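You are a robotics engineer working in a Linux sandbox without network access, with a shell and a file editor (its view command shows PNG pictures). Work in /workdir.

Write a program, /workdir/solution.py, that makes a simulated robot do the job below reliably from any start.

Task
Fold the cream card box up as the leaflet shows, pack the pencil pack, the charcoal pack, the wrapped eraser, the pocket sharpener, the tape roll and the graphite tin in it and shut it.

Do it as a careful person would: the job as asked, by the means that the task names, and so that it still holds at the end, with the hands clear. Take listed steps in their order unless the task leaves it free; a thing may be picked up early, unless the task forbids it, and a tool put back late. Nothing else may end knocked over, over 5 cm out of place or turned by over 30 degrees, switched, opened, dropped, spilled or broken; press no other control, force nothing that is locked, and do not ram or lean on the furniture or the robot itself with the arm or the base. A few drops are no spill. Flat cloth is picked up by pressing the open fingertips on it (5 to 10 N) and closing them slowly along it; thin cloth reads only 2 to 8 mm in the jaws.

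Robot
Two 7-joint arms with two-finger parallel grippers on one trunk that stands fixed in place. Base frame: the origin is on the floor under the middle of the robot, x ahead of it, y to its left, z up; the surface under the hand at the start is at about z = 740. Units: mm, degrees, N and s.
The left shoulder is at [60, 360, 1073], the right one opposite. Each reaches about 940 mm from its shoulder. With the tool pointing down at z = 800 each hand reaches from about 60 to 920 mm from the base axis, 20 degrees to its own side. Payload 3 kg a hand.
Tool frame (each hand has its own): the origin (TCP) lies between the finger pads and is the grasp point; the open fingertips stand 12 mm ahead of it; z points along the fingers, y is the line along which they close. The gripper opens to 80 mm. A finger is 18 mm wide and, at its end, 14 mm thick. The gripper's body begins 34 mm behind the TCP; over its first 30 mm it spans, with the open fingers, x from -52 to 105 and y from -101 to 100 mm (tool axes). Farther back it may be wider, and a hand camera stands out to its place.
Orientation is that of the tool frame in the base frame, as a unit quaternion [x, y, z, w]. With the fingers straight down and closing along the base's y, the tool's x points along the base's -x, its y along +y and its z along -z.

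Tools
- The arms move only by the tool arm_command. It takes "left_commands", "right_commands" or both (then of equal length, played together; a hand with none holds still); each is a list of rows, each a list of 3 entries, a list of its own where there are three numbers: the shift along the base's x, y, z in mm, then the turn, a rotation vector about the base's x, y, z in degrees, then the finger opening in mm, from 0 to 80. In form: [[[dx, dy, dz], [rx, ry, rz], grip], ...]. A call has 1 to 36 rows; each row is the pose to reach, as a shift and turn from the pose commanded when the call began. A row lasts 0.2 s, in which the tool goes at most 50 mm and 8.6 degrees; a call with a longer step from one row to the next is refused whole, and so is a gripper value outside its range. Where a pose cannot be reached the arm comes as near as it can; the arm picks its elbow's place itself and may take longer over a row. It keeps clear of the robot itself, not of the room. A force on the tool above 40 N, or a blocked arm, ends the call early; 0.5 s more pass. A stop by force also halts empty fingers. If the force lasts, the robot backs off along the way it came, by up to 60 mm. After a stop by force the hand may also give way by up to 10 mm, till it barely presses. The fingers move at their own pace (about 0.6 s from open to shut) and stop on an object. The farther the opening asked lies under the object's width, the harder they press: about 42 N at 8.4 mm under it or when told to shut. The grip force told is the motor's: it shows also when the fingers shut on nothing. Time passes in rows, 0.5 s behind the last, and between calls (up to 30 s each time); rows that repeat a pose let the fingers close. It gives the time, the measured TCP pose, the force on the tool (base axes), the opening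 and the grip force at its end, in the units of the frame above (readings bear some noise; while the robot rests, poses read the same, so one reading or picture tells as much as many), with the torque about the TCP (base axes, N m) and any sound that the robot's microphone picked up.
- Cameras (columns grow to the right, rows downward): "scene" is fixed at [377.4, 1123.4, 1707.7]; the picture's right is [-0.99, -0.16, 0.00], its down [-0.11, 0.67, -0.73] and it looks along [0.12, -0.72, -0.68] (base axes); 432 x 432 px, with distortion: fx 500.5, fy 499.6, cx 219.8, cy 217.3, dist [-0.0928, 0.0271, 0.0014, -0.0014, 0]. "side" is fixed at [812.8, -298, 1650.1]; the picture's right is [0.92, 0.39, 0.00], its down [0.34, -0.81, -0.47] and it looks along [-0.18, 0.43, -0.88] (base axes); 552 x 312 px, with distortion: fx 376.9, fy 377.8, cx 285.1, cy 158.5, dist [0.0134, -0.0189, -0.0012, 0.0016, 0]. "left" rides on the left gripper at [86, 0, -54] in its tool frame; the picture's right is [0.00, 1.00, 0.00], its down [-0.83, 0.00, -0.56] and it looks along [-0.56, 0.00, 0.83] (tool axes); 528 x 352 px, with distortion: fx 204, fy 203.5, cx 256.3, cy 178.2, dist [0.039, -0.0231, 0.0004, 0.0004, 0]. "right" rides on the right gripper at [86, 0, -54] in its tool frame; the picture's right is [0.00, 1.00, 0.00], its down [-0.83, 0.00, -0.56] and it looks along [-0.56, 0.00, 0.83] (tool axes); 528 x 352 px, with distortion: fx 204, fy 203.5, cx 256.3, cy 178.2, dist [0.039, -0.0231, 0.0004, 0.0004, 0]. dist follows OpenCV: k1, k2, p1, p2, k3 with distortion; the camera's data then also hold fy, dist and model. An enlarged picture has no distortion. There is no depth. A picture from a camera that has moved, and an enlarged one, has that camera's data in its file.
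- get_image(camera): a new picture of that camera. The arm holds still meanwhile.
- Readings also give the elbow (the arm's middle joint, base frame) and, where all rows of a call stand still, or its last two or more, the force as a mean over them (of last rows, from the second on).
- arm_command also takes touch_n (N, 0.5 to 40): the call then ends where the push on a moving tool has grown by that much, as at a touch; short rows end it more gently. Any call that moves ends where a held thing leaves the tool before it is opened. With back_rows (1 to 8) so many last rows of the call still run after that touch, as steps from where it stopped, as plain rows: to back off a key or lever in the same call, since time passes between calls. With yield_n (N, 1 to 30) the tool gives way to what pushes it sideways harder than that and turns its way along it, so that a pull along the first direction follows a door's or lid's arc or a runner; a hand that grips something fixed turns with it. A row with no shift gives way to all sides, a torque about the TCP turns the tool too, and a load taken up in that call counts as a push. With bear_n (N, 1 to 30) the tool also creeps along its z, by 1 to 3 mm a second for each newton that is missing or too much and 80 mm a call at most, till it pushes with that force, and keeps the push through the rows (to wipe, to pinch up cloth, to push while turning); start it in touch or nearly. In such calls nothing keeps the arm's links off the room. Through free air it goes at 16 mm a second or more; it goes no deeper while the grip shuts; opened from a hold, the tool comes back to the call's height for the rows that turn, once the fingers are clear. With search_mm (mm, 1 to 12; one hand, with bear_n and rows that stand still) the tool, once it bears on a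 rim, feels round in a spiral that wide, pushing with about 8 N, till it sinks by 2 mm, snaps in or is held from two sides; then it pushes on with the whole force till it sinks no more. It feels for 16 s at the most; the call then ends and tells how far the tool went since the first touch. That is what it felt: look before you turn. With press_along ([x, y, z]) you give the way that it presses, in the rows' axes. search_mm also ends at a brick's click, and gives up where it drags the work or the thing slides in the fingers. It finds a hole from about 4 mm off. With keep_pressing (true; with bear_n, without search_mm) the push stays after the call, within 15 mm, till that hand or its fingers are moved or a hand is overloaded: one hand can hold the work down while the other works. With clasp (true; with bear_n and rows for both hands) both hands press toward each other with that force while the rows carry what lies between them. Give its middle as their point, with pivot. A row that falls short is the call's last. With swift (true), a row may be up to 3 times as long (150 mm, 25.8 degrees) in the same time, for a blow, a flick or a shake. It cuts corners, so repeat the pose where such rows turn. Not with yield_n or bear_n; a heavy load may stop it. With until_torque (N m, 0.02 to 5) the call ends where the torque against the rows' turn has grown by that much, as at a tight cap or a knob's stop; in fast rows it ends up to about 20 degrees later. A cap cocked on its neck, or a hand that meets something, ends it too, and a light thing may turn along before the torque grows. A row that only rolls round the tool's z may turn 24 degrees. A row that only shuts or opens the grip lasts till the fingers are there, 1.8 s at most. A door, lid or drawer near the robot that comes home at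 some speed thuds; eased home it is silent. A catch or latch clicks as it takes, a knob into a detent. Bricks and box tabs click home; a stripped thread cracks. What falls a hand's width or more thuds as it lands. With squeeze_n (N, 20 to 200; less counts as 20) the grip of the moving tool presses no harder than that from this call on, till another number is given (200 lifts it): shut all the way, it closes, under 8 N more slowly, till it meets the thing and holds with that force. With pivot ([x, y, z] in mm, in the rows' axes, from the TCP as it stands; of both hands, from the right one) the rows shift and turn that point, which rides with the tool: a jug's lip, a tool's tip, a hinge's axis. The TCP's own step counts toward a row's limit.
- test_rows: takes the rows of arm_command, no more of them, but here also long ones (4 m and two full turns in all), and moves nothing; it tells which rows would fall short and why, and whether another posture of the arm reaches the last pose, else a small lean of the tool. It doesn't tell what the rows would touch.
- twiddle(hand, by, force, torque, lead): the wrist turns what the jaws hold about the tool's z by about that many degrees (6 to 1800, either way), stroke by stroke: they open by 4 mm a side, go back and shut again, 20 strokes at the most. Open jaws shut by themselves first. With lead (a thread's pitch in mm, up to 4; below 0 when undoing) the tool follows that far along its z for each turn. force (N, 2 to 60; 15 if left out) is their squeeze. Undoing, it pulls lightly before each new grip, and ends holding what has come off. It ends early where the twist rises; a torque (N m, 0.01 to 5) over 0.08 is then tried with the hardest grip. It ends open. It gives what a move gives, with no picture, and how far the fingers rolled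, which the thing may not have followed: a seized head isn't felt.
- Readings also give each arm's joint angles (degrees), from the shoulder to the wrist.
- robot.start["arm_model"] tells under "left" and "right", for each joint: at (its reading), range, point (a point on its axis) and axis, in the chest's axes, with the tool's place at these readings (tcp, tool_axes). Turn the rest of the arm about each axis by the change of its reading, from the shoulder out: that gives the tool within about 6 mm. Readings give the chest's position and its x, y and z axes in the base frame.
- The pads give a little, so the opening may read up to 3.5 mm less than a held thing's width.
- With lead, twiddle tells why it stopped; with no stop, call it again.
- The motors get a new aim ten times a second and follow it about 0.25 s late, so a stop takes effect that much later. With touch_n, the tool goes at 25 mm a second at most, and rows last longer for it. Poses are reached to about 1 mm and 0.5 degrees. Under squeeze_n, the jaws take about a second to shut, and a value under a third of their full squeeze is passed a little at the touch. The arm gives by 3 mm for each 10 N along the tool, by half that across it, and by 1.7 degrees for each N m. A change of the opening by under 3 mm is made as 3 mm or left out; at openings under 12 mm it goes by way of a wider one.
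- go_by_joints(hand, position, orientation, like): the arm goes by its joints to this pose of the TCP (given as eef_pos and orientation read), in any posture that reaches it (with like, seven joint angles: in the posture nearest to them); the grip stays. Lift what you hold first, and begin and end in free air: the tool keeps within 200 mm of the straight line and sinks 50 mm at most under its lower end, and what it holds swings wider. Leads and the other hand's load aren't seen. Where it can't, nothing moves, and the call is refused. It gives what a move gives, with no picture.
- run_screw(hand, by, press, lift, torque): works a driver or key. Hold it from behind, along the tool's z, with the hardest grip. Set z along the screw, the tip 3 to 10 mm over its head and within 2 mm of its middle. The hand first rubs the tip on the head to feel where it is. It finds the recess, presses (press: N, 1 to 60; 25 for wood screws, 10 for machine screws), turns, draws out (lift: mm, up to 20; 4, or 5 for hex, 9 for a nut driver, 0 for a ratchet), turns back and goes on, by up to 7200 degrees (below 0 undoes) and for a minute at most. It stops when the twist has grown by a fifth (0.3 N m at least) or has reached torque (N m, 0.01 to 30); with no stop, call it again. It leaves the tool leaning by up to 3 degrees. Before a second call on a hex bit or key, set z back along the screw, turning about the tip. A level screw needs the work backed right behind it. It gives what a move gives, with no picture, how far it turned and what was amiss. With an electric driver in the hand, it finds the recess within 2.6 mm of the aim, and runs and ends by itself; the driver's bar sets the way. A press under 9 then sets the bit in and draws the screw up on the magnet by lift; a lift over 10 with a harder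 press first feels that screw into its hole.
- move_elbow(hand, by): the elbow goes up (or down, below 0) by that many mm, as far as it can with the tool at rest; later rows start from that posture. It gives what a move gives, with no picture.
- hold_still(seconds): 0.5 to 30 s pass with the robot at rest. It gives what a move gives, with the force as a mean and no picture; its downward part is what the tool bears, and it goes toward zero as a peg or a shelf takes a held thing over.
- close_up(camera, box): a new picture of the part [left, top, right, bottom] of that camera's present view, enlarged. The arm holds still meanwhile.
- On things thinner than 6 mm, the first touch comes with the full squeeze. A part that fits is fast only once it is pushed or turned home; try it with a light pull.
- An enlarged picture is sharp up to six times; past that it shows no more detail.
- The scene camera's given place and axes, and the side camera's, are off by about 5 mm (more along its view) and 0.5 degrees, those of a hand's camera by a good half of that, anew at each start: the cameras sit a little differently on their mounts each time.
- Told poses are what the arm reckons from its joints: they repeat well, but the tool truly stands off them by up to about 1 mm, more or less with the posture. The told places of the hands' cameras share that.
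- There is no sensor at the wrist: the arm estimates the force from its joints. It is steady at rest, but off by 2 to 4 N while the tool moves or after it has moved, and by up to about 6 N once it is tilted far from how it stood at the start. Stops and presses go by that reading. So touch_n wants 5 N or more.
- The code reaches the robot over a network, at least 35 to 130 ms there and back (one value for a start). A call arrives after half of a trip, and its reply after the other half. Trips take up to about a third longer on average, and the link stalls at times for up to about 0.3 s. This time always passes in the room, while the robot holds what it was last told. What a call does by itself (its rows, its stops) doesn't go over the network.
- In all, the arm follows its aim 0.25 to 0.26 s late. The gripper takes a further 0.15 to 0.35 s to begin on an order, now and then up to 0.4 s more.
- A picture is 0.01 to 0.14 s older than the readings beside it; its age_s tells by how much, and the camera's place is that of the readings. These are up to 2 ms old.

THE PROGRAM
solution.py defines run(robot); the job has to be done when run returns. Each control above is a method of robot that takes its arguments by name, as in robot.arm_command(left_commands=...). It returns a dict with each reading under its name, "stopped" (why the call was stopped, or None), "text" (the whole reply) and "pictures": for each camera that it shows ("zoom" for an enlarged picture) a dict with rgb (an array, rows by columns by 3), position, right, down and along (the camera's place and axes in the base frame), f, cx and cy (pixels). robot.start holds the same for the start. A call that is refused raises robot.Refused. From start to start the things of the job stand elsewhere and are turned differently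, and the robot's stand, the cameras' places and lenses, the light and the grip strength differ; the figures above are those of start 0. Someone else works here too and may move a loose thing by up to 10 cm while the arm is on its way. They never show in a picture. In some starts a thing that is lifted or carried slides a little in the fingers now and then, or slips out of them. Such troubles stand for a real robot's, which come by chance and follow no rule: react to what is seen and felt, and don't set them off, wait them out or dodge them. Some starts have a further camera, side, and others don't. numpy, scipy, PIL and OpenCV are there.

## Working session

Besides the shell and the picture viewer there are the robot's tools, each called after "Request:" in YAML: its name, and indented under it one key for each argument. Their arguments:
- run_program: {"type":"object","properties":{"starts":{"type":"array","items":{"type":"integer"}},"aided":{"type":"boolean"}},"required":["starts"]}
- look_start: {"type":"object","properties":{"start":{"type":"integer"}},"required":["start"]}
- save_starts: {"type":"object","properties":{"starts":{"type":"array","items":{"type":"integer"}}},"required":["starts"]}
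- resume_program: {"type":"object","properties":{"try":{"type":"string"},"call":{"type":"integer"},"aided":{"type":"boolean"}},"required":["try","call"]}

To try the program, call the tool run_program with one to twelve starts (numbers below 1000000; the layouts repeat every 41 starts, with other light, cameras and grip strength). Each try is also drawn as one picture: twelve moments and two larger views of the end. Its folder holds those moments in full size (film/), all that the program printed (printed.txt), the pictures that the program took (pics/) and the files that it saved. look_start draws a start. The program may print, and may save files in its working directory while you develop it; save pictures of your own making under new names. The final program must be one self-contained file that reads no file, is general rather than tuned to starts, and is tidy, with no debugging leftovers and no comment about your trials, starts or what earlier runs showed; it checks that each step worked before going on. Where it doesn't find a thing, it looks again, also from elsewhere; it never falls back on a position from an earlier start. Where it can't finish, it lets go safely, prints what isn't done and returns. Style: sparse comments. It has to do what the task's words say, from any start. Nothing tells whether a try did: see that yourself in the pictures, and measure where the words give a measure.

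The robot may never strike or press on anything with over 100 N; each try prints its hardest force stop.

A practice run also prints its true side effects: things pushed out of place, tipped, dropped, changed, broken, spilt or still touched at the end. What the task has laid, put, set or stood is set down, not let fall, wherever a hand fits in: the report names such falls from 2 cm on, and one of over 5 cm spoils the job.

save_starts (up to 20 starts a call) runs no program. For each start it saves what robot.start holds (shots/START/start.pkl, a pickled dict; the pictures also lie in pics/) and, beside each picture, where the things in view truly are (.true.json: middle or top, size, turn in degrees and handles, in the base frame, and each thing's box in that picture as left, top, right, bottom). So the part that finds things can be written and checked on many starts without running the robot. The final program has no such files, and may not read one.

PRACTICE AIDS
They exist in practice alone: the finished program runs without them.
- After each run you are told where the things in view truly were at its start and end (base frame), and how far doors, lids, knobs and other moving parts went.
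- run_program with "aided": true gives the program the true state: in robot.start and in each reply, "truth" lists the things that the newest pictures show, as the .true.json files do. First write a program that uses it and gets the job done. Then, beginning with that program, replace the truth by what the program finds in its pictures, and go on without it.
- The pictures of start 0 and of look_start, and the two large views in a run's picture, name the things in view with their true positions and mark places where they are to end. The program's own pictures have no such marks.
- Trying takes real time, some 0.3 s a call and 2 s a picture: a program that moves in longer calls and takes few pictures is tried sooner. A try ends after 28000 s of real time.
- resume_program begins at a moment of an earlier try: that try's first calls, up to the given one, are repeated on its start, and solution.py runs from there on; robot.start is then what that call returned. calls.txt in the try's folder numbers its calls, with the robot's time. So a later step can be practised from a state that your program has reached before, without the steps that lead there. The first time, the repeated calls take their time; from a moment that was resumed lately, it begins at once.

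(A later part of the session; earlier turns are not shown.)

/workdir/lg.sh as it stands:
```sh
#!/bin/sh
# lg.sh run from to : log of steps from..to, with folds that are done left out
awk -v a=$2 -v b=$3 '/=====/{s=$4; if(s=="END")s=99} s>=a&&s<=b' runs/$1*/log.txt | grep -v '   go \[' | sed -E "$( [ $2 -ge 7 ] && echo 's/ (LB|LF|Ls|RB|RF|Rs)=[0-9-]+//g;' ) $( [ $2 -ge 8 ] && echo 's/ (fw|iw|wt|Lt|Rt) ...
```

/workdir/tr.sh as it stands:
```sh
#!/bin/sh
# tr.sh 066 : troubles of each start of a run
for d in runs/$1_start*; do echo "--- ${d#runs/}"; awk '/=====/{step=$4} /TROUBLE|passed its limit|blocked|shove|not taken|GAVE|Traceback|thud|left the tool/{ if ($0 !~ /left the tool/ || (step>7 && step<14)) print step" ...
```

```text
start 64: the program ran to its end; ended at 927 s after 489 calls; force stops 0; side effects: none; picture: runs/067_start64/film.png
truly, at the start (base frame, mm): cream card box middle [592.0, 189.0, 741.0], turned 0.0 degrees; pencil pack middle [570.0, -299.0, 753.0], turned -153.0 degrees; cream card box inside top [592.0, 190.0, 743.0], turned 0.0 degrees; charcoal pack middle [551.0, -239.0, 753.0], turned -153.0 degrees; wrapped eraser middle [558.0, -168.0, 753.0], turned -153.0 degrees; pocket sharpener middle [472.0, -211.0, 755.0], turned -153.0 degrees; tape roll middle [529.0, -111.0, 754.0], turned -153.0 degrees; graphite tin middle [443.0, -154.0, 754.0], turned -153.0 degrees; goods tray middle [528.0, -214.0, 746.0], turned -153.0 degrees; cream card box front wall middle [592.0, 88.0, 741.0], turned to -0.0 degrees (shut 90.0, open 0.0); cream card box wall top middle [591.0, 62.0, 741.0], turned to -0.0 degrees (shut 90.0, open 0.0); cream card box right front ear middle [717.0, 86.0, 741.0], turned to -0.0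 degrees (shut 90.0, open 0.0); cream card box inner wall middle [591.0, 35.0, 741.0], turned to -0.0 degrees (shut 90.0, open 0.0); cream card box right side middle [717.0, 188.0, 741.0], turned to 0.0 degrees (shut 90.0, open 0.0); cream card box back wall middle [592.0, 289.0, 741.0], turned to -0.0 degrees (shut 90.0, open 0.0); cream card box left front ear middle [467.0, 87.0, 741.0], turned to -0.0 degrees (shut 90.0, open 0.0)
truly, at the end (base frame, mm): cream card box middle [513.0, 194.0, 741.0], turned -15.0 degrees; pencil pack middle [530.0, 236.0, 751.0], turned 159.0 degrees; cream card box inside top [514.0, 195.0, 743.0], turned -15.0 degrees; charcoal pack middle [529.0, 231.0, 768.0], turned 165.0 degrees; wrapped eraser middle [472.0, 152.0, 751.0], turned 168.0 degrees; pocket sharpener middle [546.0, 144.0, 753.0], turned 167.0 degrees; tape roll middle [476.0, 194.0, 752.0], turned 170.0 degrees; graphite tin middle [552.0, 180.0, 752.0], turned 168.0 degrees; cream card box wall top middle [495.0, 123.0, 789.0], turned to 80.0 degrees (shut 90.0, open 0.0); cream card box front wall middle [494.0, 119.0, 765.0], turned to 89.5 degrees (shut 90.0, open 0.0); cream card box inner wall middle [496.0, 126.0, 767.0], turned to 99.0 degrees (shut 90.0, open 0.0); cream card box lid flap middle [497.0, 131.0, 766.0], turned to 85.8 degrees (shut 90.0, open 0.0); cream card box right front ear middle [565.0, 104.0, 765.0], turned to 89.6 degrees (shut 90.0, open 0.0); cream card box left front ear middle [425.0, 141.0, 765.0], turned to 89.6 degrees (shut 90.0, open 0.0); cream card box back wall middle [533.0, 269.0, 765.0], turned to 87.4 degrees (shut 90.0, open 0.0); cream card box right back ear middle [604.0, 246.0, 765.0], turned to 89.4 degrees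 (shut 90.0, open 0.0)
truly, parts that move: cream card box front wall turns from 90 (shut) to 0 (open) degrees: -0 at the start, -0 to 90.5 on the way, 89.5 at the end; cream card box wall top turns from 90 (shut) to 0 (open) degrees: -0 at the start, -0 to 97.7 on the way, 80 at the end; cream card box right front ear turns from 90 (shut) to 0 (open) degrees: -0 at the start, -63.5 to 151.7 on the way, 89.6 at the end; cream card box inner wall turns from 90 (shut) to 0 (open) degrees: -0 at the start, -0 to 108.4 on the way, 99 at the end; cream card box right side turns from 90 (shut) to 0 (open) degrees: 0 at the start, 0 to 157.8 on the way, 90.2 at the end; cream card box back wall turns from 90 (shut) to 0 (open) degrees: -0 at the start, -1.5 to 90.6 on the way, 87.4 at the end; cream card box left front ear turns from 90 (shut) to 0 (open) degrees: -0 at the start, -61.6 to 151.7 on the way, 89.6 at the end; cream card box left back ear turns from 90 (shut) to 0 (open) degrees: 0 at the start, -66.1 to 152 on the way, 89.4 at the end

start 68: the program ran to its end; ended at 943 s after 501 calls; force stops 0; side effects: none; picture: runs/067_start68/film.png
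truly, at the start (base frame, mm): cream card box middle [635.0, 130.0, 741.0], turned 22.0 degrees; pencil pack middle [674.0, -273.0, 753.0], turned -70.0 degrees; cream card box inside top [635.0, 132.0, 743.0], turned 22.0 degrees; charcoal pack middle [612.0, -285.0, 753.0], turned -70.0 degrees; wrapped eraser middle [542.0, -270.0, 753.0], turned -70.0 degrees; pocket sharpener middle [575.0, -360.0, 755.0], turned -70.0 degrees; tape roll middle [482.0, -292.0, 754.0], turned -70.0 degrees; graphite tin middle [515.0, -382.0, 754.0], turned -70.0 degrees; cream card box front wall middle [674.0, 38.0, 741.0], turned to -0.0 degrees (shut 90.0, open 0.0); cream card box wall top middle [684.0, 13.0, 741.0], turned to -0.0 degrees (shut 90.0, open 0.0); cream card box inner wall middle [694.0, -12.0, 741.0], turned to -0.0 degrees (shut 90.0, open 0.0); cream card box right front ear middle [790.0, 84.0, 741.0], turned to -0.0 degrees (shut 90.0, open 0.0); cream card box left front ear middle [559.0, -12.0, 741.0], turned to -0.0 degrees (shut 90.0, open 0.0); cream card box right side middle [751.0, 178.0, 741.0], turned to 0.0 degrees (shut 90.0, open 0.0); cream card box left side middle [520.0, 82.0, 741.0], turned to 0.0 degrees (shut 90.0, open 0.0); cream card box back wall middle [597.0, 223.0, 741.0], turned to -0.0 degrees (shut 90.0, open 0.0)
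truly, at the end (base frame, mm): cream card box middle [514.0, 195.0, 741.0], turned -15.0 degrees; pencil pack middle [524.0, 232.0, 751.0], turned -14.0 degrees; cream card box inside top [515.0, 196.0, 743.0], turned -15.0 degrees; charcoal pack middle [523.0, 231.0, 768.0], turned -14.0 degrees; wrapped eraser middle [468.0, 158.0, 751.0], turned -13.0 degrees; pocket sharpener middle [540.0, 145.0, 753.0], turned -16.0 degrees; tape roll middle [478.0, 201.0, 752.0], turned -22.0 degrees; graphite tin middle [550.0, 181.0, 752.0], turned -18.0 degrees; cream card box wall top middle [495.0, 124.0, 789.0], turned to 79.8 degrees (shut 90.0, open 0.0); cream card box front wall middle [494.0, 120.0, 765.0], turned to 89.5 degrees (shut 90.0, open 0.0); cream card box inner wall middle [496.0, 127.0, 767.0], turned to 99.1 degrees (shut 90.0, open 0.0); cream card box lid flap middle [497.0, 132.0, 765.0], turned to 85.5 degrees (shut 90.0, open 0.0); cream card box left front ear middle [426.0, 142.0, 765.0], turned to 89.6 degrees (shut 90.0, open 0.0); cream card box right front ear middle [565.0, 105.0, 765.0], turned to 89.6 degrees (shut 90.0, open 0.0); cream card box back wall middle [534.0, 270.0, 765.0], turned to 87.4 degrees (shut 90.0, open 0.0); cream card box left back ear middle [461.0, 285.0, 765.0], turned to 89.4 degrees (shut 90.0, open 0.0)
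truly, parts that move: cream card box front wall turns from 90 (shut) to 0 (open) degrees: -0 at the start, -0 to 90.5 on the way, 89.5 at the end; cream card box wall top turns from 90 (shut) to 0 (open) degrees: -0 at the start, -0 to 98 on the way, 79.8 at the end; cream card box inner wall turns from 90 (shut) to 0 (open) degrees: -0 at the start, -0 to 109.4 on the way, 99.1 at the end; cream card box right front ear turns from 90 (shut) to 0 (open) degrees: -0 at the start, -61.8 to 151.5 on the way, 89.6 at the end; cream card box left front ear turns from 90 (shut) to 0 (open) degrees: -0 at the start, -62.3 to 151.8 on the way, 89.6 at the end; cream card box right side turns from 90 (shut) to 0 (open) degrees: 0 at the start, 0 to 156.6 on the way, 90.1 at the end; cream card box left side turns from 90 (shut) to 0 (open) degrees: 0 at the start, 0 to 156.1 on the way, 90.1 at the end; cream card box back wall turns from 90 (shut) to 0 (open) degrees: -0 at the start, -3 to 90.6 on the way, 87.4 at the end

start 71: the program ran to its end; ended at 938 s after 497 calls; force stops 0; side effects: none; picture: runs/067_start71/film.png
truly, at the start (base frame, mm): cream card box middle [476.0, 35.0, 741.0], turned -111.0 degrees; pencil pack middle [429.0, -374.0, 753.0], turned 99.0 degrees; cream card box inside top [477.0, 35.0, 743.0], turned -111.0 degrees; charcoal pack middle [491.0, -374.0, 753.0], turned 99.0 degrees; wrapped eraser middle [557.0, -403.0, 753.0], turned 99.0 degrees; pocket sharpener middle [543.0, -308.0, 755.0], turned 99.0 degrees; tape roll middle [621.0, -393.0, 754.0], turned 99.0 degrees; graphite tin middle [606.0, -298.0, 754.0], turned 99.0 degrees; cream card box back wall middle [570.0, 0.0, 741.0], turned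 to -0.0 degrees (shut 90.0, open 0.0); cream card box lid middle [658.0, -34.0, 741.0], turned to 0.0 degrees (shut 90.0, open 0.0); cream card box left back ear middle [613.0, 117.0, 741.0], turned to 0.0 degrees (shut 90.0, open 0.0); cream card box right back ear middle [525.0, -117.0, 741.0], turned to 0.0 degrees (shut 90.0, open 0.0); cream card box left side middle [520.0, 152.0, 741.0], turned to 0.0 degrees (shut 90.0, open 0.0); cream card box right side middle [432.0, -82.0, 741.0], turned to 0.0 degrees (shut 90.0, open 0.0); cream card box left lid wing middle [702.0, 73.0, 741.0], turned to 0.0 degrees (shut 90.0, open 0.0); cream card box right lid wing middle [621.0, -142.0, 741.0], turned to 0.0 degrees (shut 90.0, open 0.0)
truly, at the end (base frame, mm): cream card box middle [513.0, 196.0, 741.0], turned -14.0 degrees; pencil pack middle [523.0, 234.0, 751.0], turned 166.0 degrees; cream card box inside top [513.0, 197.0, 743.0], turned -14.0 degrees; charcoal pack middle [523.0, 233.0, 768.0], turned 166.0 degrees; wrapped eraser middle [466.0, 165.0, 751.0], turned 167.0 degrees; pocket sharpener middle [538.0, 150.0, 753.0], turned 165.0 degrees; tape roll middle [473.0, 202.0, 752.0], turned 167.0 degrees; graphite tin middle [548.0, 185.0, 752.0], turned 165.0 degrees; cream card box wall top middle [494.0, 124.0, 789.0], turned to 79.7 degrees (shut 90.0, open 0.0); cream card box front wall middle [494.0, 121.0, 765.0], turned to 89.5 degrees (shut 90.0, open 0.0); cream card box inner wall middle [495.0, 128.0, 767.0], turned to 99.3 degrees (shut 90.0, open 0.0); cream card box lid flap middle [496.0, 132.0, 766.0], turned to 85.6 degrees (shut 90.0, open 0.0); cream card box right front ear middle [564.0, 107.0, 765.0], turned to 89.6 degrees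 (shut 90.0, open 0.0); cream card box left front ear middle [424.0, 142.0, 765.0], turned to 89.6 degrees (shut 90.0, open 0.0); cream card box back wall middle [532.0, 271.0, 765.0], turned to 87.4 degrees (shut 90.0, open 0.0); cream card box right back ear middle [603.0, 248.0, 765.0], turned to 89.4 degrees (shut 90.0, open 0.0)
truly, parts that move: cream card box back wall turns from 90 (shut) to 0 (open) degrees: -0 at the start, -2.5 to 90.6 on the way, 87.4 at the end; cream card box lid turns from 90 (shut) to 0 (open) degrees: 0 at the start, -1 to 94 on the way, 94 at the end; cream card box left back ear turns from 90 (shut) to 0 (open) degrees: 0 at the start, -64.8 to 150.5 on the way, 89.4 at the end; cream card box right back ear turns from 90 (shut) to 0 (open) degrees: 0 at the start, -65 to 151.3 on the way, 89.4 at the end; cream card box left side turns from 90 (shut) to 0 (open) degrees: 0 at the start, 0 to 157.1 on the way, 90.1 at the end; cream card box right side turns from 90 (shut) to 0 (open) degrees: 0 at the start, 0 to 156.5 on the way, 90.1 at the end; cream card box left lid wing turns from 90 (shut) to 0 (open) degrees: 0 at the start, 0 to 158.2 on the way, 90.9 at the end; cream card box right lid wing turns from 90 (shut) to 0 (open) degrees: 0 at the start, 0 to 157.9 on the way, 90.7 at the end

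start 74: the program ran to its end; ended at 947 s after 504 calls; force stops 1, the hardest at 40 N; side effects: none; picture: runs/067_start74/film.png
truly, at the start (base frame, mm): cream card box middle [554.0, 275.0, 741.0], turned -1.0 degrees; pencil pack middle [467.0, -95.0, 753.0], turned 93.0 degrees; cream card box inside top [554.0, 277.0, 743.0], turned -1.0 degrees; charcoal pack middle [529.0, -102.0, 753.0], turned 93.0 degrees; wrapped eraser middle [592.0, -136.0, 753.0], turned 93.0 degrees; pocket sharpener middle [587.0, -40.0, 755.0], turned 93.0 degrees; tape roll middle [656.0, -132.0, 754.0], turned 93.0 degrees; graphite tin middle [651.0, -36.0, 754.0], turned 93.0 degrees; cream card box front wall middle [552.0, 175.0, 741.0], turned to -0.0 degrees (shut 90.0, open 0.0); cream card box wall top middle [552.0, 148.0, 741.0], turned to -0.0 degrees (shut 90.0, open 0.0); cream card box left front ear middle [427.0, 175.0, 741.0], turned to -0.0 degrees (shut 90.0, open 0.0); cream card box inner wall middle [551.0, 122.0, 741.0], turned to -0.0 degrees (shut 90.0, open 0.0); cream card box left side middle [429.0, 278.0, 741.0], turned to 0.0 degrees (shut 90.0, open 0.0); cream card box back wall middle [556.0, 375.0, 741.0], turned to -0.0 degrees (shut 90.0, open 0.0); cream card box right front ear middle [677.0, 170.0, 741.0], turned to -0.0 degrees (shut 90.0, open 0.0); cream card box right side middle [679.0, 273.0, 741.0], turned to 0.0 degrees (shut 90.0, open 0.0)
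truly, at the end (base frame, mm): cream card box middle [511.0, 193.0, 741.0], turned -14.0 degrees; pencil pack middle [521.0, 229.0, 751.0], turned 167.0 degrees; cream card box inside top [511.0, 194.0, 743.0], turned -14.0 degrees; charcoal pack middle [522.0, 229.0, 768.0], turned 167.0 degrees; wrapped eraser middle [466.0, 160.0, 751.0], turned 168.0 degrees; pocket sharpener middle [540.0, 143.0, 753.0], turned 166.0 degrees; tape roll middle [474.0, 194.0, 752.0], turned 160.0 degrees; graphite tin middle [548.0, 179.0, 752.0], turned 165.0 degrees; cream card box wall top middle [493.0, 121.0, 789.0], turned to 79.3 degrees (shut 90.0, open 0.0); cream card box front wall middle [492.0, 118.0, 765.0], turned to 89.5 degrees (shut 90.0, open 0.0); cream card box inner wall middle [494.0, 125.0, 767.0], turned to 99.7 degrees (shut 90.0, open 0.0); cream card box lid flap middle [495.0, 129.0, 770.0], turned to 87.0 degrees (shut 90.0, open 0.0); cream card box right front ear middle [563.0, 104.0, 765.0], turned to 89.6 degrees (shut 90.0, open 0.0); cream card box left front ear middle [423.0, 139.0, 765.0], turned to 89.6 degrees (shut 90.0, open 0.0); cream card box back wall middle [529.0, 268.0, 765.0], turned to 87.3 degrees (shut 90.0, open 0.0); cream card box right back ear middle [601.0, 246.0, 765.0], turned to 89.4 degrees (shut 90.0, open 0.0)
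truly, parts that move: cream card box front wall turns from 90 (shut) to 0 (open) degrees: -0 at the start, -0 to 90.5 on the way, 89.5 at the end; cream card box wall top turns from 90 (shut) to 0 (open) degrees: -0 at the start, -0 to 98.1 on the way, 79.3 at the end; cream card box left front ear turns from 90 (shut) to 0 (open) degrees: -0 at the start, -62.8 to 152.1 on the way, 89.6 at the end; cream card box inner wall turns from 90 (shut) to 0 (open) degrees: -0 at the start, -0 to 109.8 on the way, 99.7 at the end; cream card box left side turns from 90 (shut) to 0 (open) degrees: 0 at the start, 0 to 157 on the way, 90.1 at the end; cream card box back wall turns from 90 (shut) to 0 (open) degrees: -0 at the start, -2.8 to 90.6 on the way, 87.3 at the end; cream card box right front ear turns from 90 (shut) to 0 (open) degrees: -0 at the start, -62.2 to 151.9 on the way, 89.6 at the end; cream card box right side turns from 90 (shut) to 0 (open) degrees: 0 at the start, 0 to 157.4 on the way, 90.1 at the end

start 77: the program ran to its end; ended at 827 s after 533 calls; force stops 0; side effects: none; picture: runs/067_start77/film.png
truly, at the start (base frame, mm): cream card box middle [512.0, 149.0, 741.0], turned -102.0 degrees; pencil pack middle [485.0, -269.0, 753.0], turned 157.0 degrees; cream card box inside top [513.0, 149.0, 743.0], turned -102.0 degrees; charcoal pack middle [519.0, -216.0, 753.0], turned 157.0 degrees; wrapped eraser middle [578.0, -175.0, 753.0], turned 157.0 degrees; pocket sharpener middle [490.0, -137.0, 755.0], turned 157.0 degrees; tape roll middle [603.0, -116.0, 754.0], turned 157.0 degrees; graphite tin middle [515.0, -78.0, 754.0], turned 157.0 degrees; cream card box lid middle [703.0, 110.0, 741.0],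 turned to 0.0 degrees (shut 90.0, open 0.0); cream card box back wall middle [610.0, 129.0, 741.0], turned to -0.0 degrees (shut 90.0, open 0.0); cream card box left lid wing middle [729.0, 221.0, 741.0], turned to 0.0 degrees (shut 90.0, open 0.0); cream card box left back ear middle [635.0, 251.0, 741.0], turned to 0.0 degrees (shut 90.0, open 0.0); cream card box lid flap middle [791.0, 91.0, 741.0], turned to 0.0 degrees (shut 90.0, open 0.0); cream card box right lid wing middle [682.0, -4.0, 741.0], turned to 0.0 degrees (shut 90.0, open 0.0); cream card box right back ear middle [584.0, 7.0, 741.0], turned to 0.0 degrees (shut 90.0, open 0.0); cream card box left side middle [537.0, 272.0, 741.0], turned to 0.0 degrees (shut 90.0, open 0.0)
truly, at the end (base frame, mm): cream card box middle [516.0, 198.0, 742.0], turned -14.0 degrees; pencil pack middle [526.0, -260.0, 753.0], turned 157.0 degrees; cream card box inside top [517.0, 200.0, 743.0], turned -14.0 degrees; charcoal pack middle [522.0, -216.0, 753.0], turned 156.0 degrees; wrapped eraser middle [578.0, -175.0, 753.0], turned 157.0 degrees; pocket sharpener middle [490.0, -137.0, 755.0], turned 157.0 degrees; tape roll middle [603.0, -116.0, 754.0], turned 157.0 degrees; graphite tin middle [515.0, -78.0, 754.0], turned 157.0 degrees; goods tray middle [523.0, -182.0, 746.0], turned 157.0 degrees; cream card box left lid wing middle [453.0, 418.0, 742.0], turned to 0.1 degrees (shut 90.0, open 0.0); cream card box lid flap middle [585.0, 476.0, 742.0], turned to 0.0 degrees (shut 90.0, open 0.0); cream card box lid middle [563.0, 388.0, 741.0], turned to 0.0 degrees (shut 90.0, open 0.0); cream card box left back ear middle [462.0, 289.0, 765.0], turned to 86.3 degrees (shut 90.0, open 0.0); cream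 card box right front ear middle [569.0, 110.0, 765.0], turned to 89.6 degrees (shut 90.0, open 0.0); cream card box wall top middle [499.0, 127.0, 789.0], turned to 80.1 degrees (shut 90.0, open 0.0); cream card box front wall middle [498.0, 124.0, 765.0], turned to 89.5 degrees (shut 90.0, open 0.0)
truly, parts that move: cream card box lid turns from 90 (shut) to 0 (open) degrees: 0 at the start, 0 to 2 on the way, 0 at the end; cream card box back wall turns from 90 (shut) to 0 (open) degrees: -0 at the start, -2.7 to 0.1 on the way, -0 at the end; cream card box left lid wing turns from 90 (shut) to 0 (open) degrees: 0 at the start, 0 to 0.1 on the way, 0.1 at the end; cream card box left back ear turns from 90 (shut) to 0 (open) degrees: 0 at the start, -65.7 to 151.1 on the way, 86.3 at the end; cream card box lid flap turns from 90 (shut) to 0 (open) degrees: 0 at the start, 0 to 0 on the way, 0 at the end; cream card box right lid wing turns from 90 (shut) to 0 (open) degrees: 0 at the start, 0 to 0.1 on the way, 0.1 at the end; cream card box right back ear turns from 90 (shut) to 0 (open) degrees: 0 at the start, -64.4 to 150.8 on the way, 86.1 at the end; cream card box left side turns from 90 (shut) to 0 (open) degrees: 0 at the start, 0 to 156.8 on the way, 90.1 at the end
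not done: pack the pencil pack the pencil pack is not in the box

start 79: the program ran to its end; ended at 903 s after 486 calls; force stops 0; side effects: none; picture: runs/067_start79/film.png
truly, at the start (base frame, mm): cream card box middle [514.0, 250.0, 741.0], turned -142.0 degrees; pencil pack middle [599.0, -285.0, 753.0], turned -176.0 degrees; cream card box inside top [515.0, 249.0, 743.0], turned -142.0 degrees; charcoal pack middle [604.0, -222.0, 753.0], turned -176.0 degrees; wrapped eraser middle [638.0, -159.0, 753.0], turned -176.0 degrees; pocket sharpener middle [542.0, -166.0, 755.0], turned -176.0 degrees; tape roll middle [633.0, -95.0, 754.0], turned -176.0 degrees; graphite tin middle [537.0, -102.0, 754.0], turned -176.0 degrees; goods tray middle [592.0, -190.0, 746.0], turned -176.0 degrees; cream card box back wall middle [575.0, 171.0, 741.0], turned to -0.0 degrees (shut 90.0, open 0.0); cream card box front wall middle [452.0, 329.0, 741.0], turned to -0.0 degrees (shut 90.0, open 0.0); cream card box right side middle [415.0, 173.0, 741.0], turned to 0.0 degrees (shut 90.0, open 0.0); cream card box left side middle [612.0, 327.0, 741.0], turned to 0.0 degrees (shut 90.0, open 0.0); cream card box wall top middle [435.0, 350.0, 741.0], turned to -0.0 degrees (shut 90.0, open 0.0); cream card box right back ear middle [477.0, 95.0, 741.0], turned to 0.0 degrees (shut 90.0, open 0.0); cream card box right front ear middle [352.0, 254.0, 741.0], turned to -0.0 degrees (shut 90.0, open 0.0)
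truly, at the end (base frame, mm): cream card box middle [516.0, 193.0, 741.0], turned -14.0 degrees; pencil pack middle [525.0, 226.0, 751.0], turned 166.0 degrees; cream card box inside top [517.0, 195.0, 743.0], turned -14.0 degrees; charcoal pack middle [525.0, 228.0, 768.0], turned 166.0 degrees; wrapped eraser middle [470.0, 155.0, 751.0], turned 170.0 degrees; pocket sharpener middle [543.0, 144.0, 753.0], turned 164.0 degrees; tape roll middle [479.0, 197.0, 752.0], turned 168.0 degrees; graphite tin middle [550.0, 180.0, 752.0], turned 165.0 degrees; cream card box wall top middle [498.0, 122.0, 789.0], turned to 80.0 degrees (shut 90.0, open 0.0); cream card box front wall middle [498.0, 118.0, 765.0], turned to 89.5 degrees (shut 90.0, open 0.0); cream card box inner wall middle [499.0, 125.0, 767.0], turned to 99.0 degrees (shut 90.0, open 0.0); cream card box lid flap middle [500.0, 130.0, 765.0], turned to 85.5 degrees (shut 90.0, open 0.0); cream card box left front ear middle [428.0, 139.0, 765.0], turned to 89.6 degrees (shut 90.0, open 0.0); cream card box right front ear middle [568.0, 104.0, 765.0], turned to 89.6 degrees (shut 90.0, open 0.0); cream card box back wall middle [535.0, 268.0, 765.0], turned to 87.4 degrees (shut 90.0, open 0.0); cream card box left back ear middle [462.0, 283.0, 765.0], turned to 89.4 degrees (shut 90.0, open 0.0)
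truly, parts that move: cream card box back wall turns from 90 (shut) to 0 (open) degrees: -0 at the start, -2.9 to 90.6 on the way, 87.4 at the end; cream card box front wall turns from 90 (shut) to 0 (open) degrees: -0 at the start, -0 to 90.5 on the way, 89.5 at the end; cream card box right side turns from 90 (shut) to 0 (open) degrees: 0 at the start, 0 to 156.8 on the way, 90 at the end; cream card box left side turns from 90 (shut) to 0 (open) degrees: 0 at the start, 0 to 157.4 on the way, 90 at the end; cream card box wall top turns from 90 (shut) to 0 (open) degrees: -0 at the start, -0 to 97.6 on the way, 80 at the end; cream card box right back ear turns from 90 (shut) to 0 (open) degrees: 0 at the start, -65.8 to 150.7 on the way, 89.4 at the end; cream card box right front ear turns from 90 (shut) to 0 (open) degrees: -0 at the start, -61.6 to 151.3 on the way, 89.6 at the end; cream card box left back ear turns from 90 (shut) to 0 (open) degrees: 0 at the start, -64.6 to 151.6 on the way, 89.4 at the end

start 80: the program ran to its end; ended at 1532 s after 894 calls; force stops 4, the hardest at 44 N; side effects: none; picture: runs/067_start80/film.png
truly, at the start (base frame, mm): cream card box middle [479.0, 95.0, 741.0], turned -60.0 degrees; pencil pack middle [460.0, -413.0, 753.0], turned 139.0 degrees; cream card box inside top [480.0, 96.0, 743.0], turned -60.0 degrees; charcoal pack middle [508.0, -373.0, 753.0], turned 139.0 degrees; wrapped eraser middle [577.0, -352.0, 753.0], turned 139.0 degrees; pocket sharpener middle [504.0, -289.0, 755.0], turned 139.0 degrees; tape roll middle [619.0, -303.0, 754.0], turned 139.0 degrees; graphite tin middle [546.0, -241.0, 754.0], turned 139.0 degrees; goods tray middle [522.0, -342.0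, 746.0], turned 139.0 degrees; cream card box right back ear middle [628.0, 38.0, 741.0], turned to 0.0 degrees (shut 90.0, open 0.0); cream card box right side middle [541.0, -13.0, 741.0], turned to 0.0 degrees (shut 90.0, open 0.0); cream card box back wall middle [565.0, 146.0, 741.0], turned to -0.0 degrees (shut 90.0, open 0.0); cream card box right lid wing middle [708.0, 96.0, 741.0], turned to 0.0 degrees (shut 90.0, open 0.0); cream card box lid middle [647.0, 194.0, 741.0], turned to 0.0 degrees (shut 90.0, open 0.0); cream card box right front ear middle [453.0, -64.0, 741.0], turned to -0.0 degrees (shut 90.0, open 0.0); cream card box front wall middle [392.0, 45.0, 741.0], turned to -0.0 degrees (shut 90.0, open 0.0)
truly, at the end (base frame, mm): cream card box middle [516.0, 197.0, 741.0], turned -15.0 degrees; pencil pack middle [521.0, 223.0, 751.0], turned 165.0 degrees; cream card box inside top [516.0, 198.0, 743.0], turned -15.0 degrees; charcoal pack middle [523.0, 233.0, 768.0], turned 166.0 degrees; wrapped eraser middle [467.0, 162.0, 751.0], turned 166.0 degrees; pocket sharpener middle [540.0, 145.0, 753.0], turned 163.0 degrees; tape roll middle [486.0, 195.0, 760.0], turned 165.0 degrees; graphite tin middle [547.0, 179.0, 752.0], turned 166.0 degrees; cream card box wall top middle [497.0, 125.0, 789.0], turned to 87.0 degrees (shut 90.0, open 0.0); cream card box front wall middle [496.0, 122.0, 765.0], turned to 89.4 degrees (shut 90.0, open 0.0); cream card box inner wall middle [498.0, 129.0, 766.0], turned to 92.1 degrees (shut 90.0, open 0.0); cream card box lid flap middle [499.0, 134.0, 763.0], turned to 84.5 degrees (shut 90.0, open 0.0); cream card box right front ear middle [567.0, 107.0, 765.0], turned to 89.6 degrees (shut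 90.0, open 0.0); cream card box left front ear middle [427.0, 144.0, 765.0], turned to 89.6 degrees (shut 90.0, open 0.0); cream card box back wall middle [535.0, 272.0, 765.0], turned to 87.5 degrees (shut 90.0, open 0.0); cream card box left back ear middle [462.0, 287.0, 765.0], turned to 89.4 degrees (shut 90.0, open 0.0)
truly, parts that move: cream card box right back ear turns from 90 (shut) to 0 (open) degrees: 0 at the start, -65.8 to 150.7 on the way, 89.4 at the end; cream card box right side turns from 90 (shut) to 0 (open) degrees: 0 at the start, 0 to 157.2 on the way, 90.1 at the end; cream card box back wall turns from 90 (shut) to 0 (open) degrees: -0 at the start, -1.5 to 90.6 on the way, 87.5 at the end; cream card box right lid wing turns from 90 (shut) to 0 (open) degrees: 0 at the start, 0 to 158.5 on the way, 88.7 at the end; cream card box lid turns from 90 (shut) to 0 (open) degrees: 0 at the start, -1.3 to 94.8 on the way, 94.8 at the end; cream card box right front ear turns from 90 (shut) to 0 (open) degrees: -0 at the start, -62.6 to 151.3 on the way, 89.6 at the end; cream card box front wall turns from 90 (shut) to 0 (open) degrees: -0 at the start, -0.1 to 90.7 on the way, 89.4 at the end; cream card box left lid wing turns from 90 (shut) to 0 (open) degrees: 0 at the start, 0 to 160.2 on the way, 91.6 at the end

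start 62: the program ran to its end; ended at 920 s after 493 calls; force stops 0; side effects: none; picture: runs/067_start62/film.png
truly, at the start (base frame, mm): cream card box middle [568.0, 88.0, 741.0], turned -85.0 degrees; pencil pack middle [540.0, -224.0, 753.0], turned -1.0 degrees; cream card box inside top [570.0, 88.0, 743.0], turned -85.0 degrees; charcoal pack middle [529.0, -286.0, 753.0], turned -1.0 degrees; wrapped eraser middle [490.0, -346.0, 753.0], turned -1.0 degrees; pocket sharpener middle [586.0, -348.0, 755.0], turned -1.0 degrees; tape roll middle [489.0, -410.0, 754.0], turned -1.0 degrees; graphite tin middle [585.0, -412.0, 754.0], turned -1.0 degrees; goods tray middle [538.0, -319.0, 746.0], turned -1.0 degrees; cream card box right side middle [580.0, -37.0, 741.0], turned to 0.0 degrees (shut 90.0, open 0.0); cream card box right back ear middle [679.0, -28.0, 741.0], turned to 0.0 degrees (shut 90.0, open 0.0); cream card box right front ear middle [478.0, -46.0, 741.0], turned to -0.0 degrees (shut 90.0, open 0.0); cream card box back wall middle [668.0, 97.0, 741.0], turned to -0.0 degrees (shut 90.0, open 0.0); cream card box front wall middle [468.0, 79.0, 741.0], turned to -0.0 degrees (shut 90.0, open 0.0); cream card box wall top middle [442.0, 76.0, 741.0], turned to -0.0 degrees (shut 90.0, open 0.0); cream card box inner wall middle [415.0, 74.0, 741.0], turned to -0.0 degrees (shut 90.0, open 0.0)
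truly, at the end (base frame, mm): cream card box middle [516.0, 197.0, 741.0], turned -16.0 degrees; pencil pack middle [528.0, 234.0, 751.0], turned -16.0 degrees; cream card box inside top [516.0, 198.0, 743.0], turned -16.0 degrees; charcoal pack middle [528.0, 233.0, 768.0], turned -16.0 degrees; wrapped eraser middle [470.0, 163.0, 751.0], turned -13.0 degrees; pocket sharpener middle [539.0, 146.0, 753.0], turned -19.0 degrees; tape roll middle [477.0, 204.0, 752.0], turned -15.0 degrees; graphite tin middle [550.0, 181.0, 752.0], turned -22.0 degrees; cream card box wall top middle [496.0, 126.0, 789.0], turned to 79.9 degrees (shut 90.0, open 0.0); cream card box front wall middle [495.0, 123.0, 765.0], turned to 89.5 degrees (shut 90.0, open 0.0); cream card box inner wall middle [497.0, 130.0, 767.0], turned to 99.1 degrees (shut 90.0, open 0.0); cream card box lid flap middle [498.0, 134.0, 764.0], turned to 85.1 degrees (shut 90.0, open 0.0); cream card box right front ear middle [565.0, 107.0, 765.0], turned to 89.6 degrees (shut 90.0, open 0.0); cream card box left front ear middle [426.0, 145.0, 765.0], turned to 89.6 degrees (shut 90.0, open 0.0); cream card box back wall middle [536.0, 271.0, 765.0], turned to 87.4 degrees (shut 90.0, open 0.0); cream card box left back ear middle [463.0, 288.0, 765.0], turned to 89.4 degrees (shut 90.0, open 0.0)
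truly, parts that move: cream card box right side turns from 90 (shut) to 0 (open) degrees: 0 at the start, 0 to 157.2 on the way, 90 at the end; cream card box right back ear turns from 90 (shut) to 0 (open) degrees: 0 at the start, -66.5 to 150.3 on the way, 89.4 at the end; cream card box right front ear turns from 90 (shut) to 0 (open) degrees: -0 at the start, -62.1 to 151.5 on the way, 89.6 at the end; cream card box back wall turns from 90 (shut) to 0 (open) degrees: -0 at the start, -2.9 to 90.6 on the way, 87.4 at the end; cream card box front wall turns from 90 (shut) to 0 (open) degrees: -0 at the start, -0.1 to 90.5 on the way, 89.5 at the end; cream card box wall top turns from 90 (shut) to 0 (open) degrees: -0 at the start, -0 to 97.6 on the way, 79.9 at the end; cream card box inner wall turns from 90 (shut) to 0 (open) degrees: -0 at the start, -0 to 108.6 on the way, 99.1 at the end; cream card box left side turns from 90 (shut) to 0 (open) degrees: 0 at the start, 0 to 156.9 on the way, 90 at the end

start 78: the program ran to its end; ended at 925 s after 477 calls; force stops 0; side effects: none; picture: runs/067_start78/film.png
truly, at the start (base frame, mm): cream card box middle [513.0, 277.0, 741.0], turned -74.0 degrees; pencil pack middle [358.0, -115.0, 753.0], turned 46.0 degrees; cream card box inside top [514.0, 278.0, 743.0], turned -74.0 degrees; charcoal pack middle [395.0, -165.0, 753.0], turned 46.0 degrees; wrapped eraser middle [413.0, -235.0, 753.0], turned 46.0 degrees; pocket sharpener middle [480.0, -166.0, 755.0], turned 46.0 degrees; tape roll middle [459.0, -279.0, 754.0], turned 46.0 degrees; graphite tin middle [526.0, -211.0, 754.0], turned 46.0 degrees; cream card box right side middle [548.0, 157.0, 741.0], turned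 to 0.0 degrees (shut 90.0, open 0.0); cream card box back wall middle [609.0, 305.0, 741.0], turned to -0.0 degrees (shut 90.0, open 0.0); cream card box right back ear middle [644.0, 185.0, 741.0], turned to 0.0 degrees (shut 90.0, open 0.0); cream card box front wall middle [417.0, 249.0, 741.0], turned to -0.0 degrees (shut 90.0, open 0.0); cream card box right front ear middle [450.0, 128.0, 741.0], turned to -0.0 degrees (shut 90.0, open 0.0); cream card box wall top middle [391.0, 241.0, 741.0], turned to -0.0 degrees (shut 90.0, open 0.0); cream card box lid middle [700.0, 332.0, 741.0], turned to 0.0 degrees (shut 90.0, open 0.0); cream card box right lid wing middle [735.0, 222.0, 741.0], turned to 0.0 degrees (shut 90.0, open 0.0)
truly, at the end (base frame, mm): cream card box middle [517.0, 198.0, 741.0], turned -14.0 degrees; pencil pack middle [527.0, 236.0, 751.0], turned -14.0 degrees; cream card box inside top [517.0, 200.0, 743.0], turned -14.0 degrees; charcoal pack middle [527.0, 235.0, 768.0], turned -14.0 degrees; wrapped eraser middle [472.0, 170.0, 751.0], turned -13.0 degrees; pocket sharpener middle [541.0, 150.0, 753.0], turned -14.0 degrees; tape roll middle [479.0, 207.0, 752.0], turned -18.0 degrees; graphite tin middle [551.0, 184.0, 752.0], turned -16.0 degrees; cream card box wall top middle [499.0, 127.0, 789.0], turned to 79.5 degrees (shut 90.0, open 0.0); cream card box front wall middle [498.0, 123.0, 765.0], turned to 89.5 degrees (shut 90.0, open 0.0); cream card box inner wall middle [500.0, 130.0, 767.0], turned to 99.5 degrees (shut 90.0, open 0.0); cream card box lid flap middle [501.0, 135.0, 765.0], turned to 85.5 degrees (shut 90.0, open 0.0); cream card box right front ear middle [569.0, 109.0, 765.0], turned to 89.6 degrees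 (shut 90.0, open 0.0); cream card box left front ear middle [429.0, 144.0, 765.0], turned to 89.6 degrees (shut 90.0, open 0.0); cream card box back wall middle [536.0, 273.0, 765.0], turned to 87.4 degrees (shut 90.0, open 0.0); cream card box right back ear middle [607.0, 251.0, 765.0], turned to 89.4 degrees (shut 90.0, open 0.0)
truly, parts that move: cream card box right side turns from 90 (shut) to 0 (open) degrees: 0 at the start, 0 to 157 on the way, 90.1 at the end; cream card box back wall turns from 90 (shut) to 0 (open) degrees: -0 at the start, -0.9 to 90.6 on the way, 87.4 at the end; cream card box right back ear turns from 90 (shut) to 0 (open) degrees: 0 at the start, -66.6 to 151 on the way, 89.4 at the end; cream card box front wall turns from 90 (shut) to 0 (open) degrees: -0 at the start, -0 to 90.5 on the way, 89.5 at the end; cream card box right front ear turns from 90 (shut) to 0 (open) degrees: -0 at the start, -61.6 to 151.2 on the way, 89.6 at the end; cream card box wall top turns from 90 (shut) to 0 (open) degrees: -0 at the start, -0 to 97.8 on the way, 79.5 at the end; cream card box lid turns from 90 (shut) to 0 (open) degrees: 0 at the start, -2.9 to 94.2 on the way, 94.2 at the end; cream card box right lid wing turns from 90 (shut) to 0 (open) degrees: 0 at the start, 0 to 157.7 on the way, 90.9 at the end
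```

```bash
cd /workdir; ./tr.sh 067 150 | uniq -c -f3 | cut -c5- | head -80
```

```text
  2 --- 067_start58
  1 1: 14 22 shove [-50. 0. 0.] [550.4 139.9 -3.1] 7.6
  1 1: 21 43 >> arm_command stopped in row 9 (left hand): the force on the tool passed its limit at 40 N (the readings are from after the stop); the comma
  1 1: 30 53 shove [-50. 0. 0.] [550. 139.9 -3.2] 7.6
  1 --- 067_start62
  1 12: 293 528 >> arm_command stopped in row 6 (right hand): the held thing left the tool; the commanded pose is now the measured one
  1 12: 293 528 not taken
  1 --- 067_start63
  1 1: 14 22 shove [-130. 0. 0.] [506.6 49.5 -0.5] 7.1
  1 11: 319 607 >> arm_command stopped in row 22 (right hand): the held thing left the tool; the commanded pose is now the measured one
  1 11: 319 607 not taken
  1 18: 488 911 !! TROUBLE the right wing stands at 49 degrees
  2 --- 067_start64
  1 15: 373 688 !! TROUBLE the flap stands at 122 degrees
  2 --- 067_start71
  1 7: 230 448 >> arm_command stopped in row 3 (left hand): the force on the tool passed its limit at 40 N (the readings are from after the stop); the com
  1 --- 067_start77
  6 8: 259 501 not taken
  1 8: 310 558 !! TROUBLE the pencil pack is not in the box
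  7 8: 326 582 not taken
  1 8: 385 649 !! TROUBLE the pencil pack is not in the box
  7 8: 401 670 not taken
  1 8: 459 737 !! TROUBLE the pencil pack is not in the box
  7 8: 475 761 not taken
  1 8: 533 826 !! TROUBLE the pencil pack is not in the box
  1 8: 533 826 GAVE UP the pencil pack is not in the box
  3 --- 067_start78
  1 3: 111 216 !! TROUBLE the left back ear stands at 1 degrees
  2 8: 374 670 !! TROUBLE the pencil pack is not in the box
  1 8: 541 923 not taken
  1 8: 550 932 >> arm_command stopped in row 3 (right hand): the force on the tool passed its limit at 43 N (the readings are from after the stop); the co
  1 8: 550 932 not taken
  1 8: 560 943 >> arm_command stopped in row 3 (right hand): the force on the tool passed its limit at 43 N (the readings are from after the stop); the co
  2 8: 560 943 not taken
  1 8: 580 963 >> arm_command stopped in row 3 (right hand): the force on the tool passed its limit at 42 N (the readings are from after the stop); the co
  2 8: 580 963 not taken
  1 8: 600 984 >> arm_command stopped in row 3 (right hand): the force on the tool passed its limit at 44 N (the readings are from after the stop); the co
  1 8: 600 984 not taken
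  1 8: 602 987 !! TROUBLE the pencil pack is not in the box
  2 8: 618 1011 not taken
```

```bash
cd /workdir && ./lg.sh 067_start77 8 8 170 | head -40; grep -m8 "spot\|surround" runs/067_start77/log.txt | cut -c1-150
```

```text
242 476 ===== 8 pack the pencil pack (real 900 cpu 51)
242 476 stage 13 [-3 2 15 150 -1 28 36]
247 488 look [515 198.3 -13.9] [187.2 289] | box[1 -0]-0.1/0
248 488 spot pencil pack [486.9 -269.6 745 156.6] 0.97 err [1.9 -0.6 0] -0 tilt 0
250 491 spot pencil pack [527.9 -259.8 745 157] 0.93 err [1.9 0.2 0] -0 tilt 0
250 491 stage 13 [-3 8 15 142 -4 31 38]
255 496 look [514.9 198.3 -14] [190 290] | box[1.1 0]-0.0/0
256 496 spot pencil pack [527.6 -260.5 745 156.3] 0.95 err [1.6 -0.5 0] -1 tilt 0
258 499 spot pencil pack [528.1 -260.2 745 156.5] 0.97 err [2.1 -0.2 0] -0 tilt 0
259 501 >> arm_command stopped in row 7 (right hand): the force on the tool changed by as much as was asked; the commanded pose now lies on the row's line, as far along a
259 501 not taken
259 501 L[-174.6 308.9 300.3][-2.1 -0.4 0.8]80 R[124.2 -441.2 22.3][1.3 1 -1]35 box[1.1 0]-0.0/0
261 504 stage 13 [-3 8 15 142 -4 31 38]
265 507 look [514.9 198.3 -14] [190.5 290] | box[1.2 -0]0.0/0
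266 507 spot pencil pack [527.7 -260.6 745 156.4] 0.95 err [1.7 -0.6 0] -1 tilt 0
268 510 spot pencil pack [527.8 -260.4 745 156.4] 0.97 err [1.8 -0.4 0] -1 tilt 0
269 512 >> arm_command stopped in row 7 (right hand): the force on the tool changed by as much as was asked; the commanded pose now lies on the row's line, as far along a
269 512 not taken
269 512 L[-174.8 308.8 300.3][-2.6 -1.2 0.9]80 R[123.9 -442.6 22.2][2 0.6 1.3]35 box[1.2 -0]0.0/0
271 515 stage 13 [-3 8 15 142 -4 31 38]
275 518 look [514.8 198.2 -14] [191.5 292] | box[1.2 0.1]0.0/0
276 518 spot pencil pack [528.8 -260.7 745 156.5] 0.96 err [2.8 -0.7 0] -1 tilt 0
278 521 spot pencil pack [527.5 -260.2 745 156.5] 0.97 err [1.5 -0.2 0] -0 tilt 0
279 523 >> arm_command stopped in row 7 (right hand): the force on the tool changed by as much as was asked; the commanded pose now lies on the row's line, as far along a
279 523 not taken
279 523 L[-174.6 308.9 300.3][-2.7 -0.8 0.7]80 R[123.2 -441.8 22.4][-0 3.4 1]35 box[1.2 0.1]0.0/0
281 526 stage 13 [-3 8 15 142 -4 31 38]
284 528 look [514.8 198.3 -14] [197.1 294] | box[1.3 0]0.0/0
285 528 spot pencil pack [527.4 -260.3 745 156.5] 0.95 err [1.4 -0.3 0] -1 tilt 0
287 531 spot pencil pack [527.7 -259.9 745 156.6] 0.97 err [1.7 0.1 0] -0 tilt 0
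288 533 >> arm_command stopped in row 6 (right hand): the force on the tool changed by as much as was asked; the commanded pose now lies on the row's line, as far along a
288 533 not taken
288 533 L[-174.6 308.8 300.3][-2.7 -0.4 1]80 R[123.5 -440.7 22.6][1 2.9 1.5]35 box[1.3 0]0.0/0
290 536 stage 13 [-3 8 15 142 -4 31 38]
294 539 look [514.8 198.2 -14] [196.4 294] | box[1.2 0.1]0.0/0
295 539 spot pencil pack [528.5 -260.3 745 156.5] 0.95 err [2.5 -0.3 0] -0 tilt 0
297 542 spot pencil pack [527.9 -260.2 745 156.6] 0.97 err [1.9 -0.2 0] -0 tilt 0
298 544 >> arm_command stopped in row 7 (right hand): the force on the tool changed by as much as was asked; the commanded pose now lies on the row's line, as far along a
298 544 not taken
298 544 L[-174.8 308.9 300.3][-2.3 -0 1]80 R[124.6 -441.4 22.3][1.2 2.3 1.2]35 box[1.2 0.1]0.0/0
 14    23   spot wrapped eraser [ 577.  -172.3  745.   157.5] 0.89 err [-1.   2.7  0. ] 0 tilt 0
 14    23   spot pocket sharpener [ 489.6 -136.2  745.   156.2] 0.89 err [-0.4  0.8  0. ] -1 tilt 0
 14    23   spot tape roll [ 603.3 -115.3  745.    18. ] 0.93 err [0.3 0.7 0. ] 41 tilt 0
 14    23   spot graphite tin [514.6 -77.7 745.   29.8] 0.92 err [-0.4  0.3  0. ] 53 tilt 0
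 14    23   spot pencil pack [ 485.  -269.4  745.   156.7] 0.86 err [-0.  -0.4  0. ] -0 tilt 0
 14    23   spot charcoal pack [ 519.3 -216.5  745.   156. ] 0.89 err [ 0.3 -0.5  0. ] -1 tilt 0
 14    23 surround [ 524.3 -179.6  156.7] [115.2 141. ] 277.0 [523.0, -182.0, 746.0]
248   488   spot pencil pack [ 486.9 -269.6  745.   156.6] 0.97 err [ 1.9 -0.6  0. ] -0 tilt 0
```

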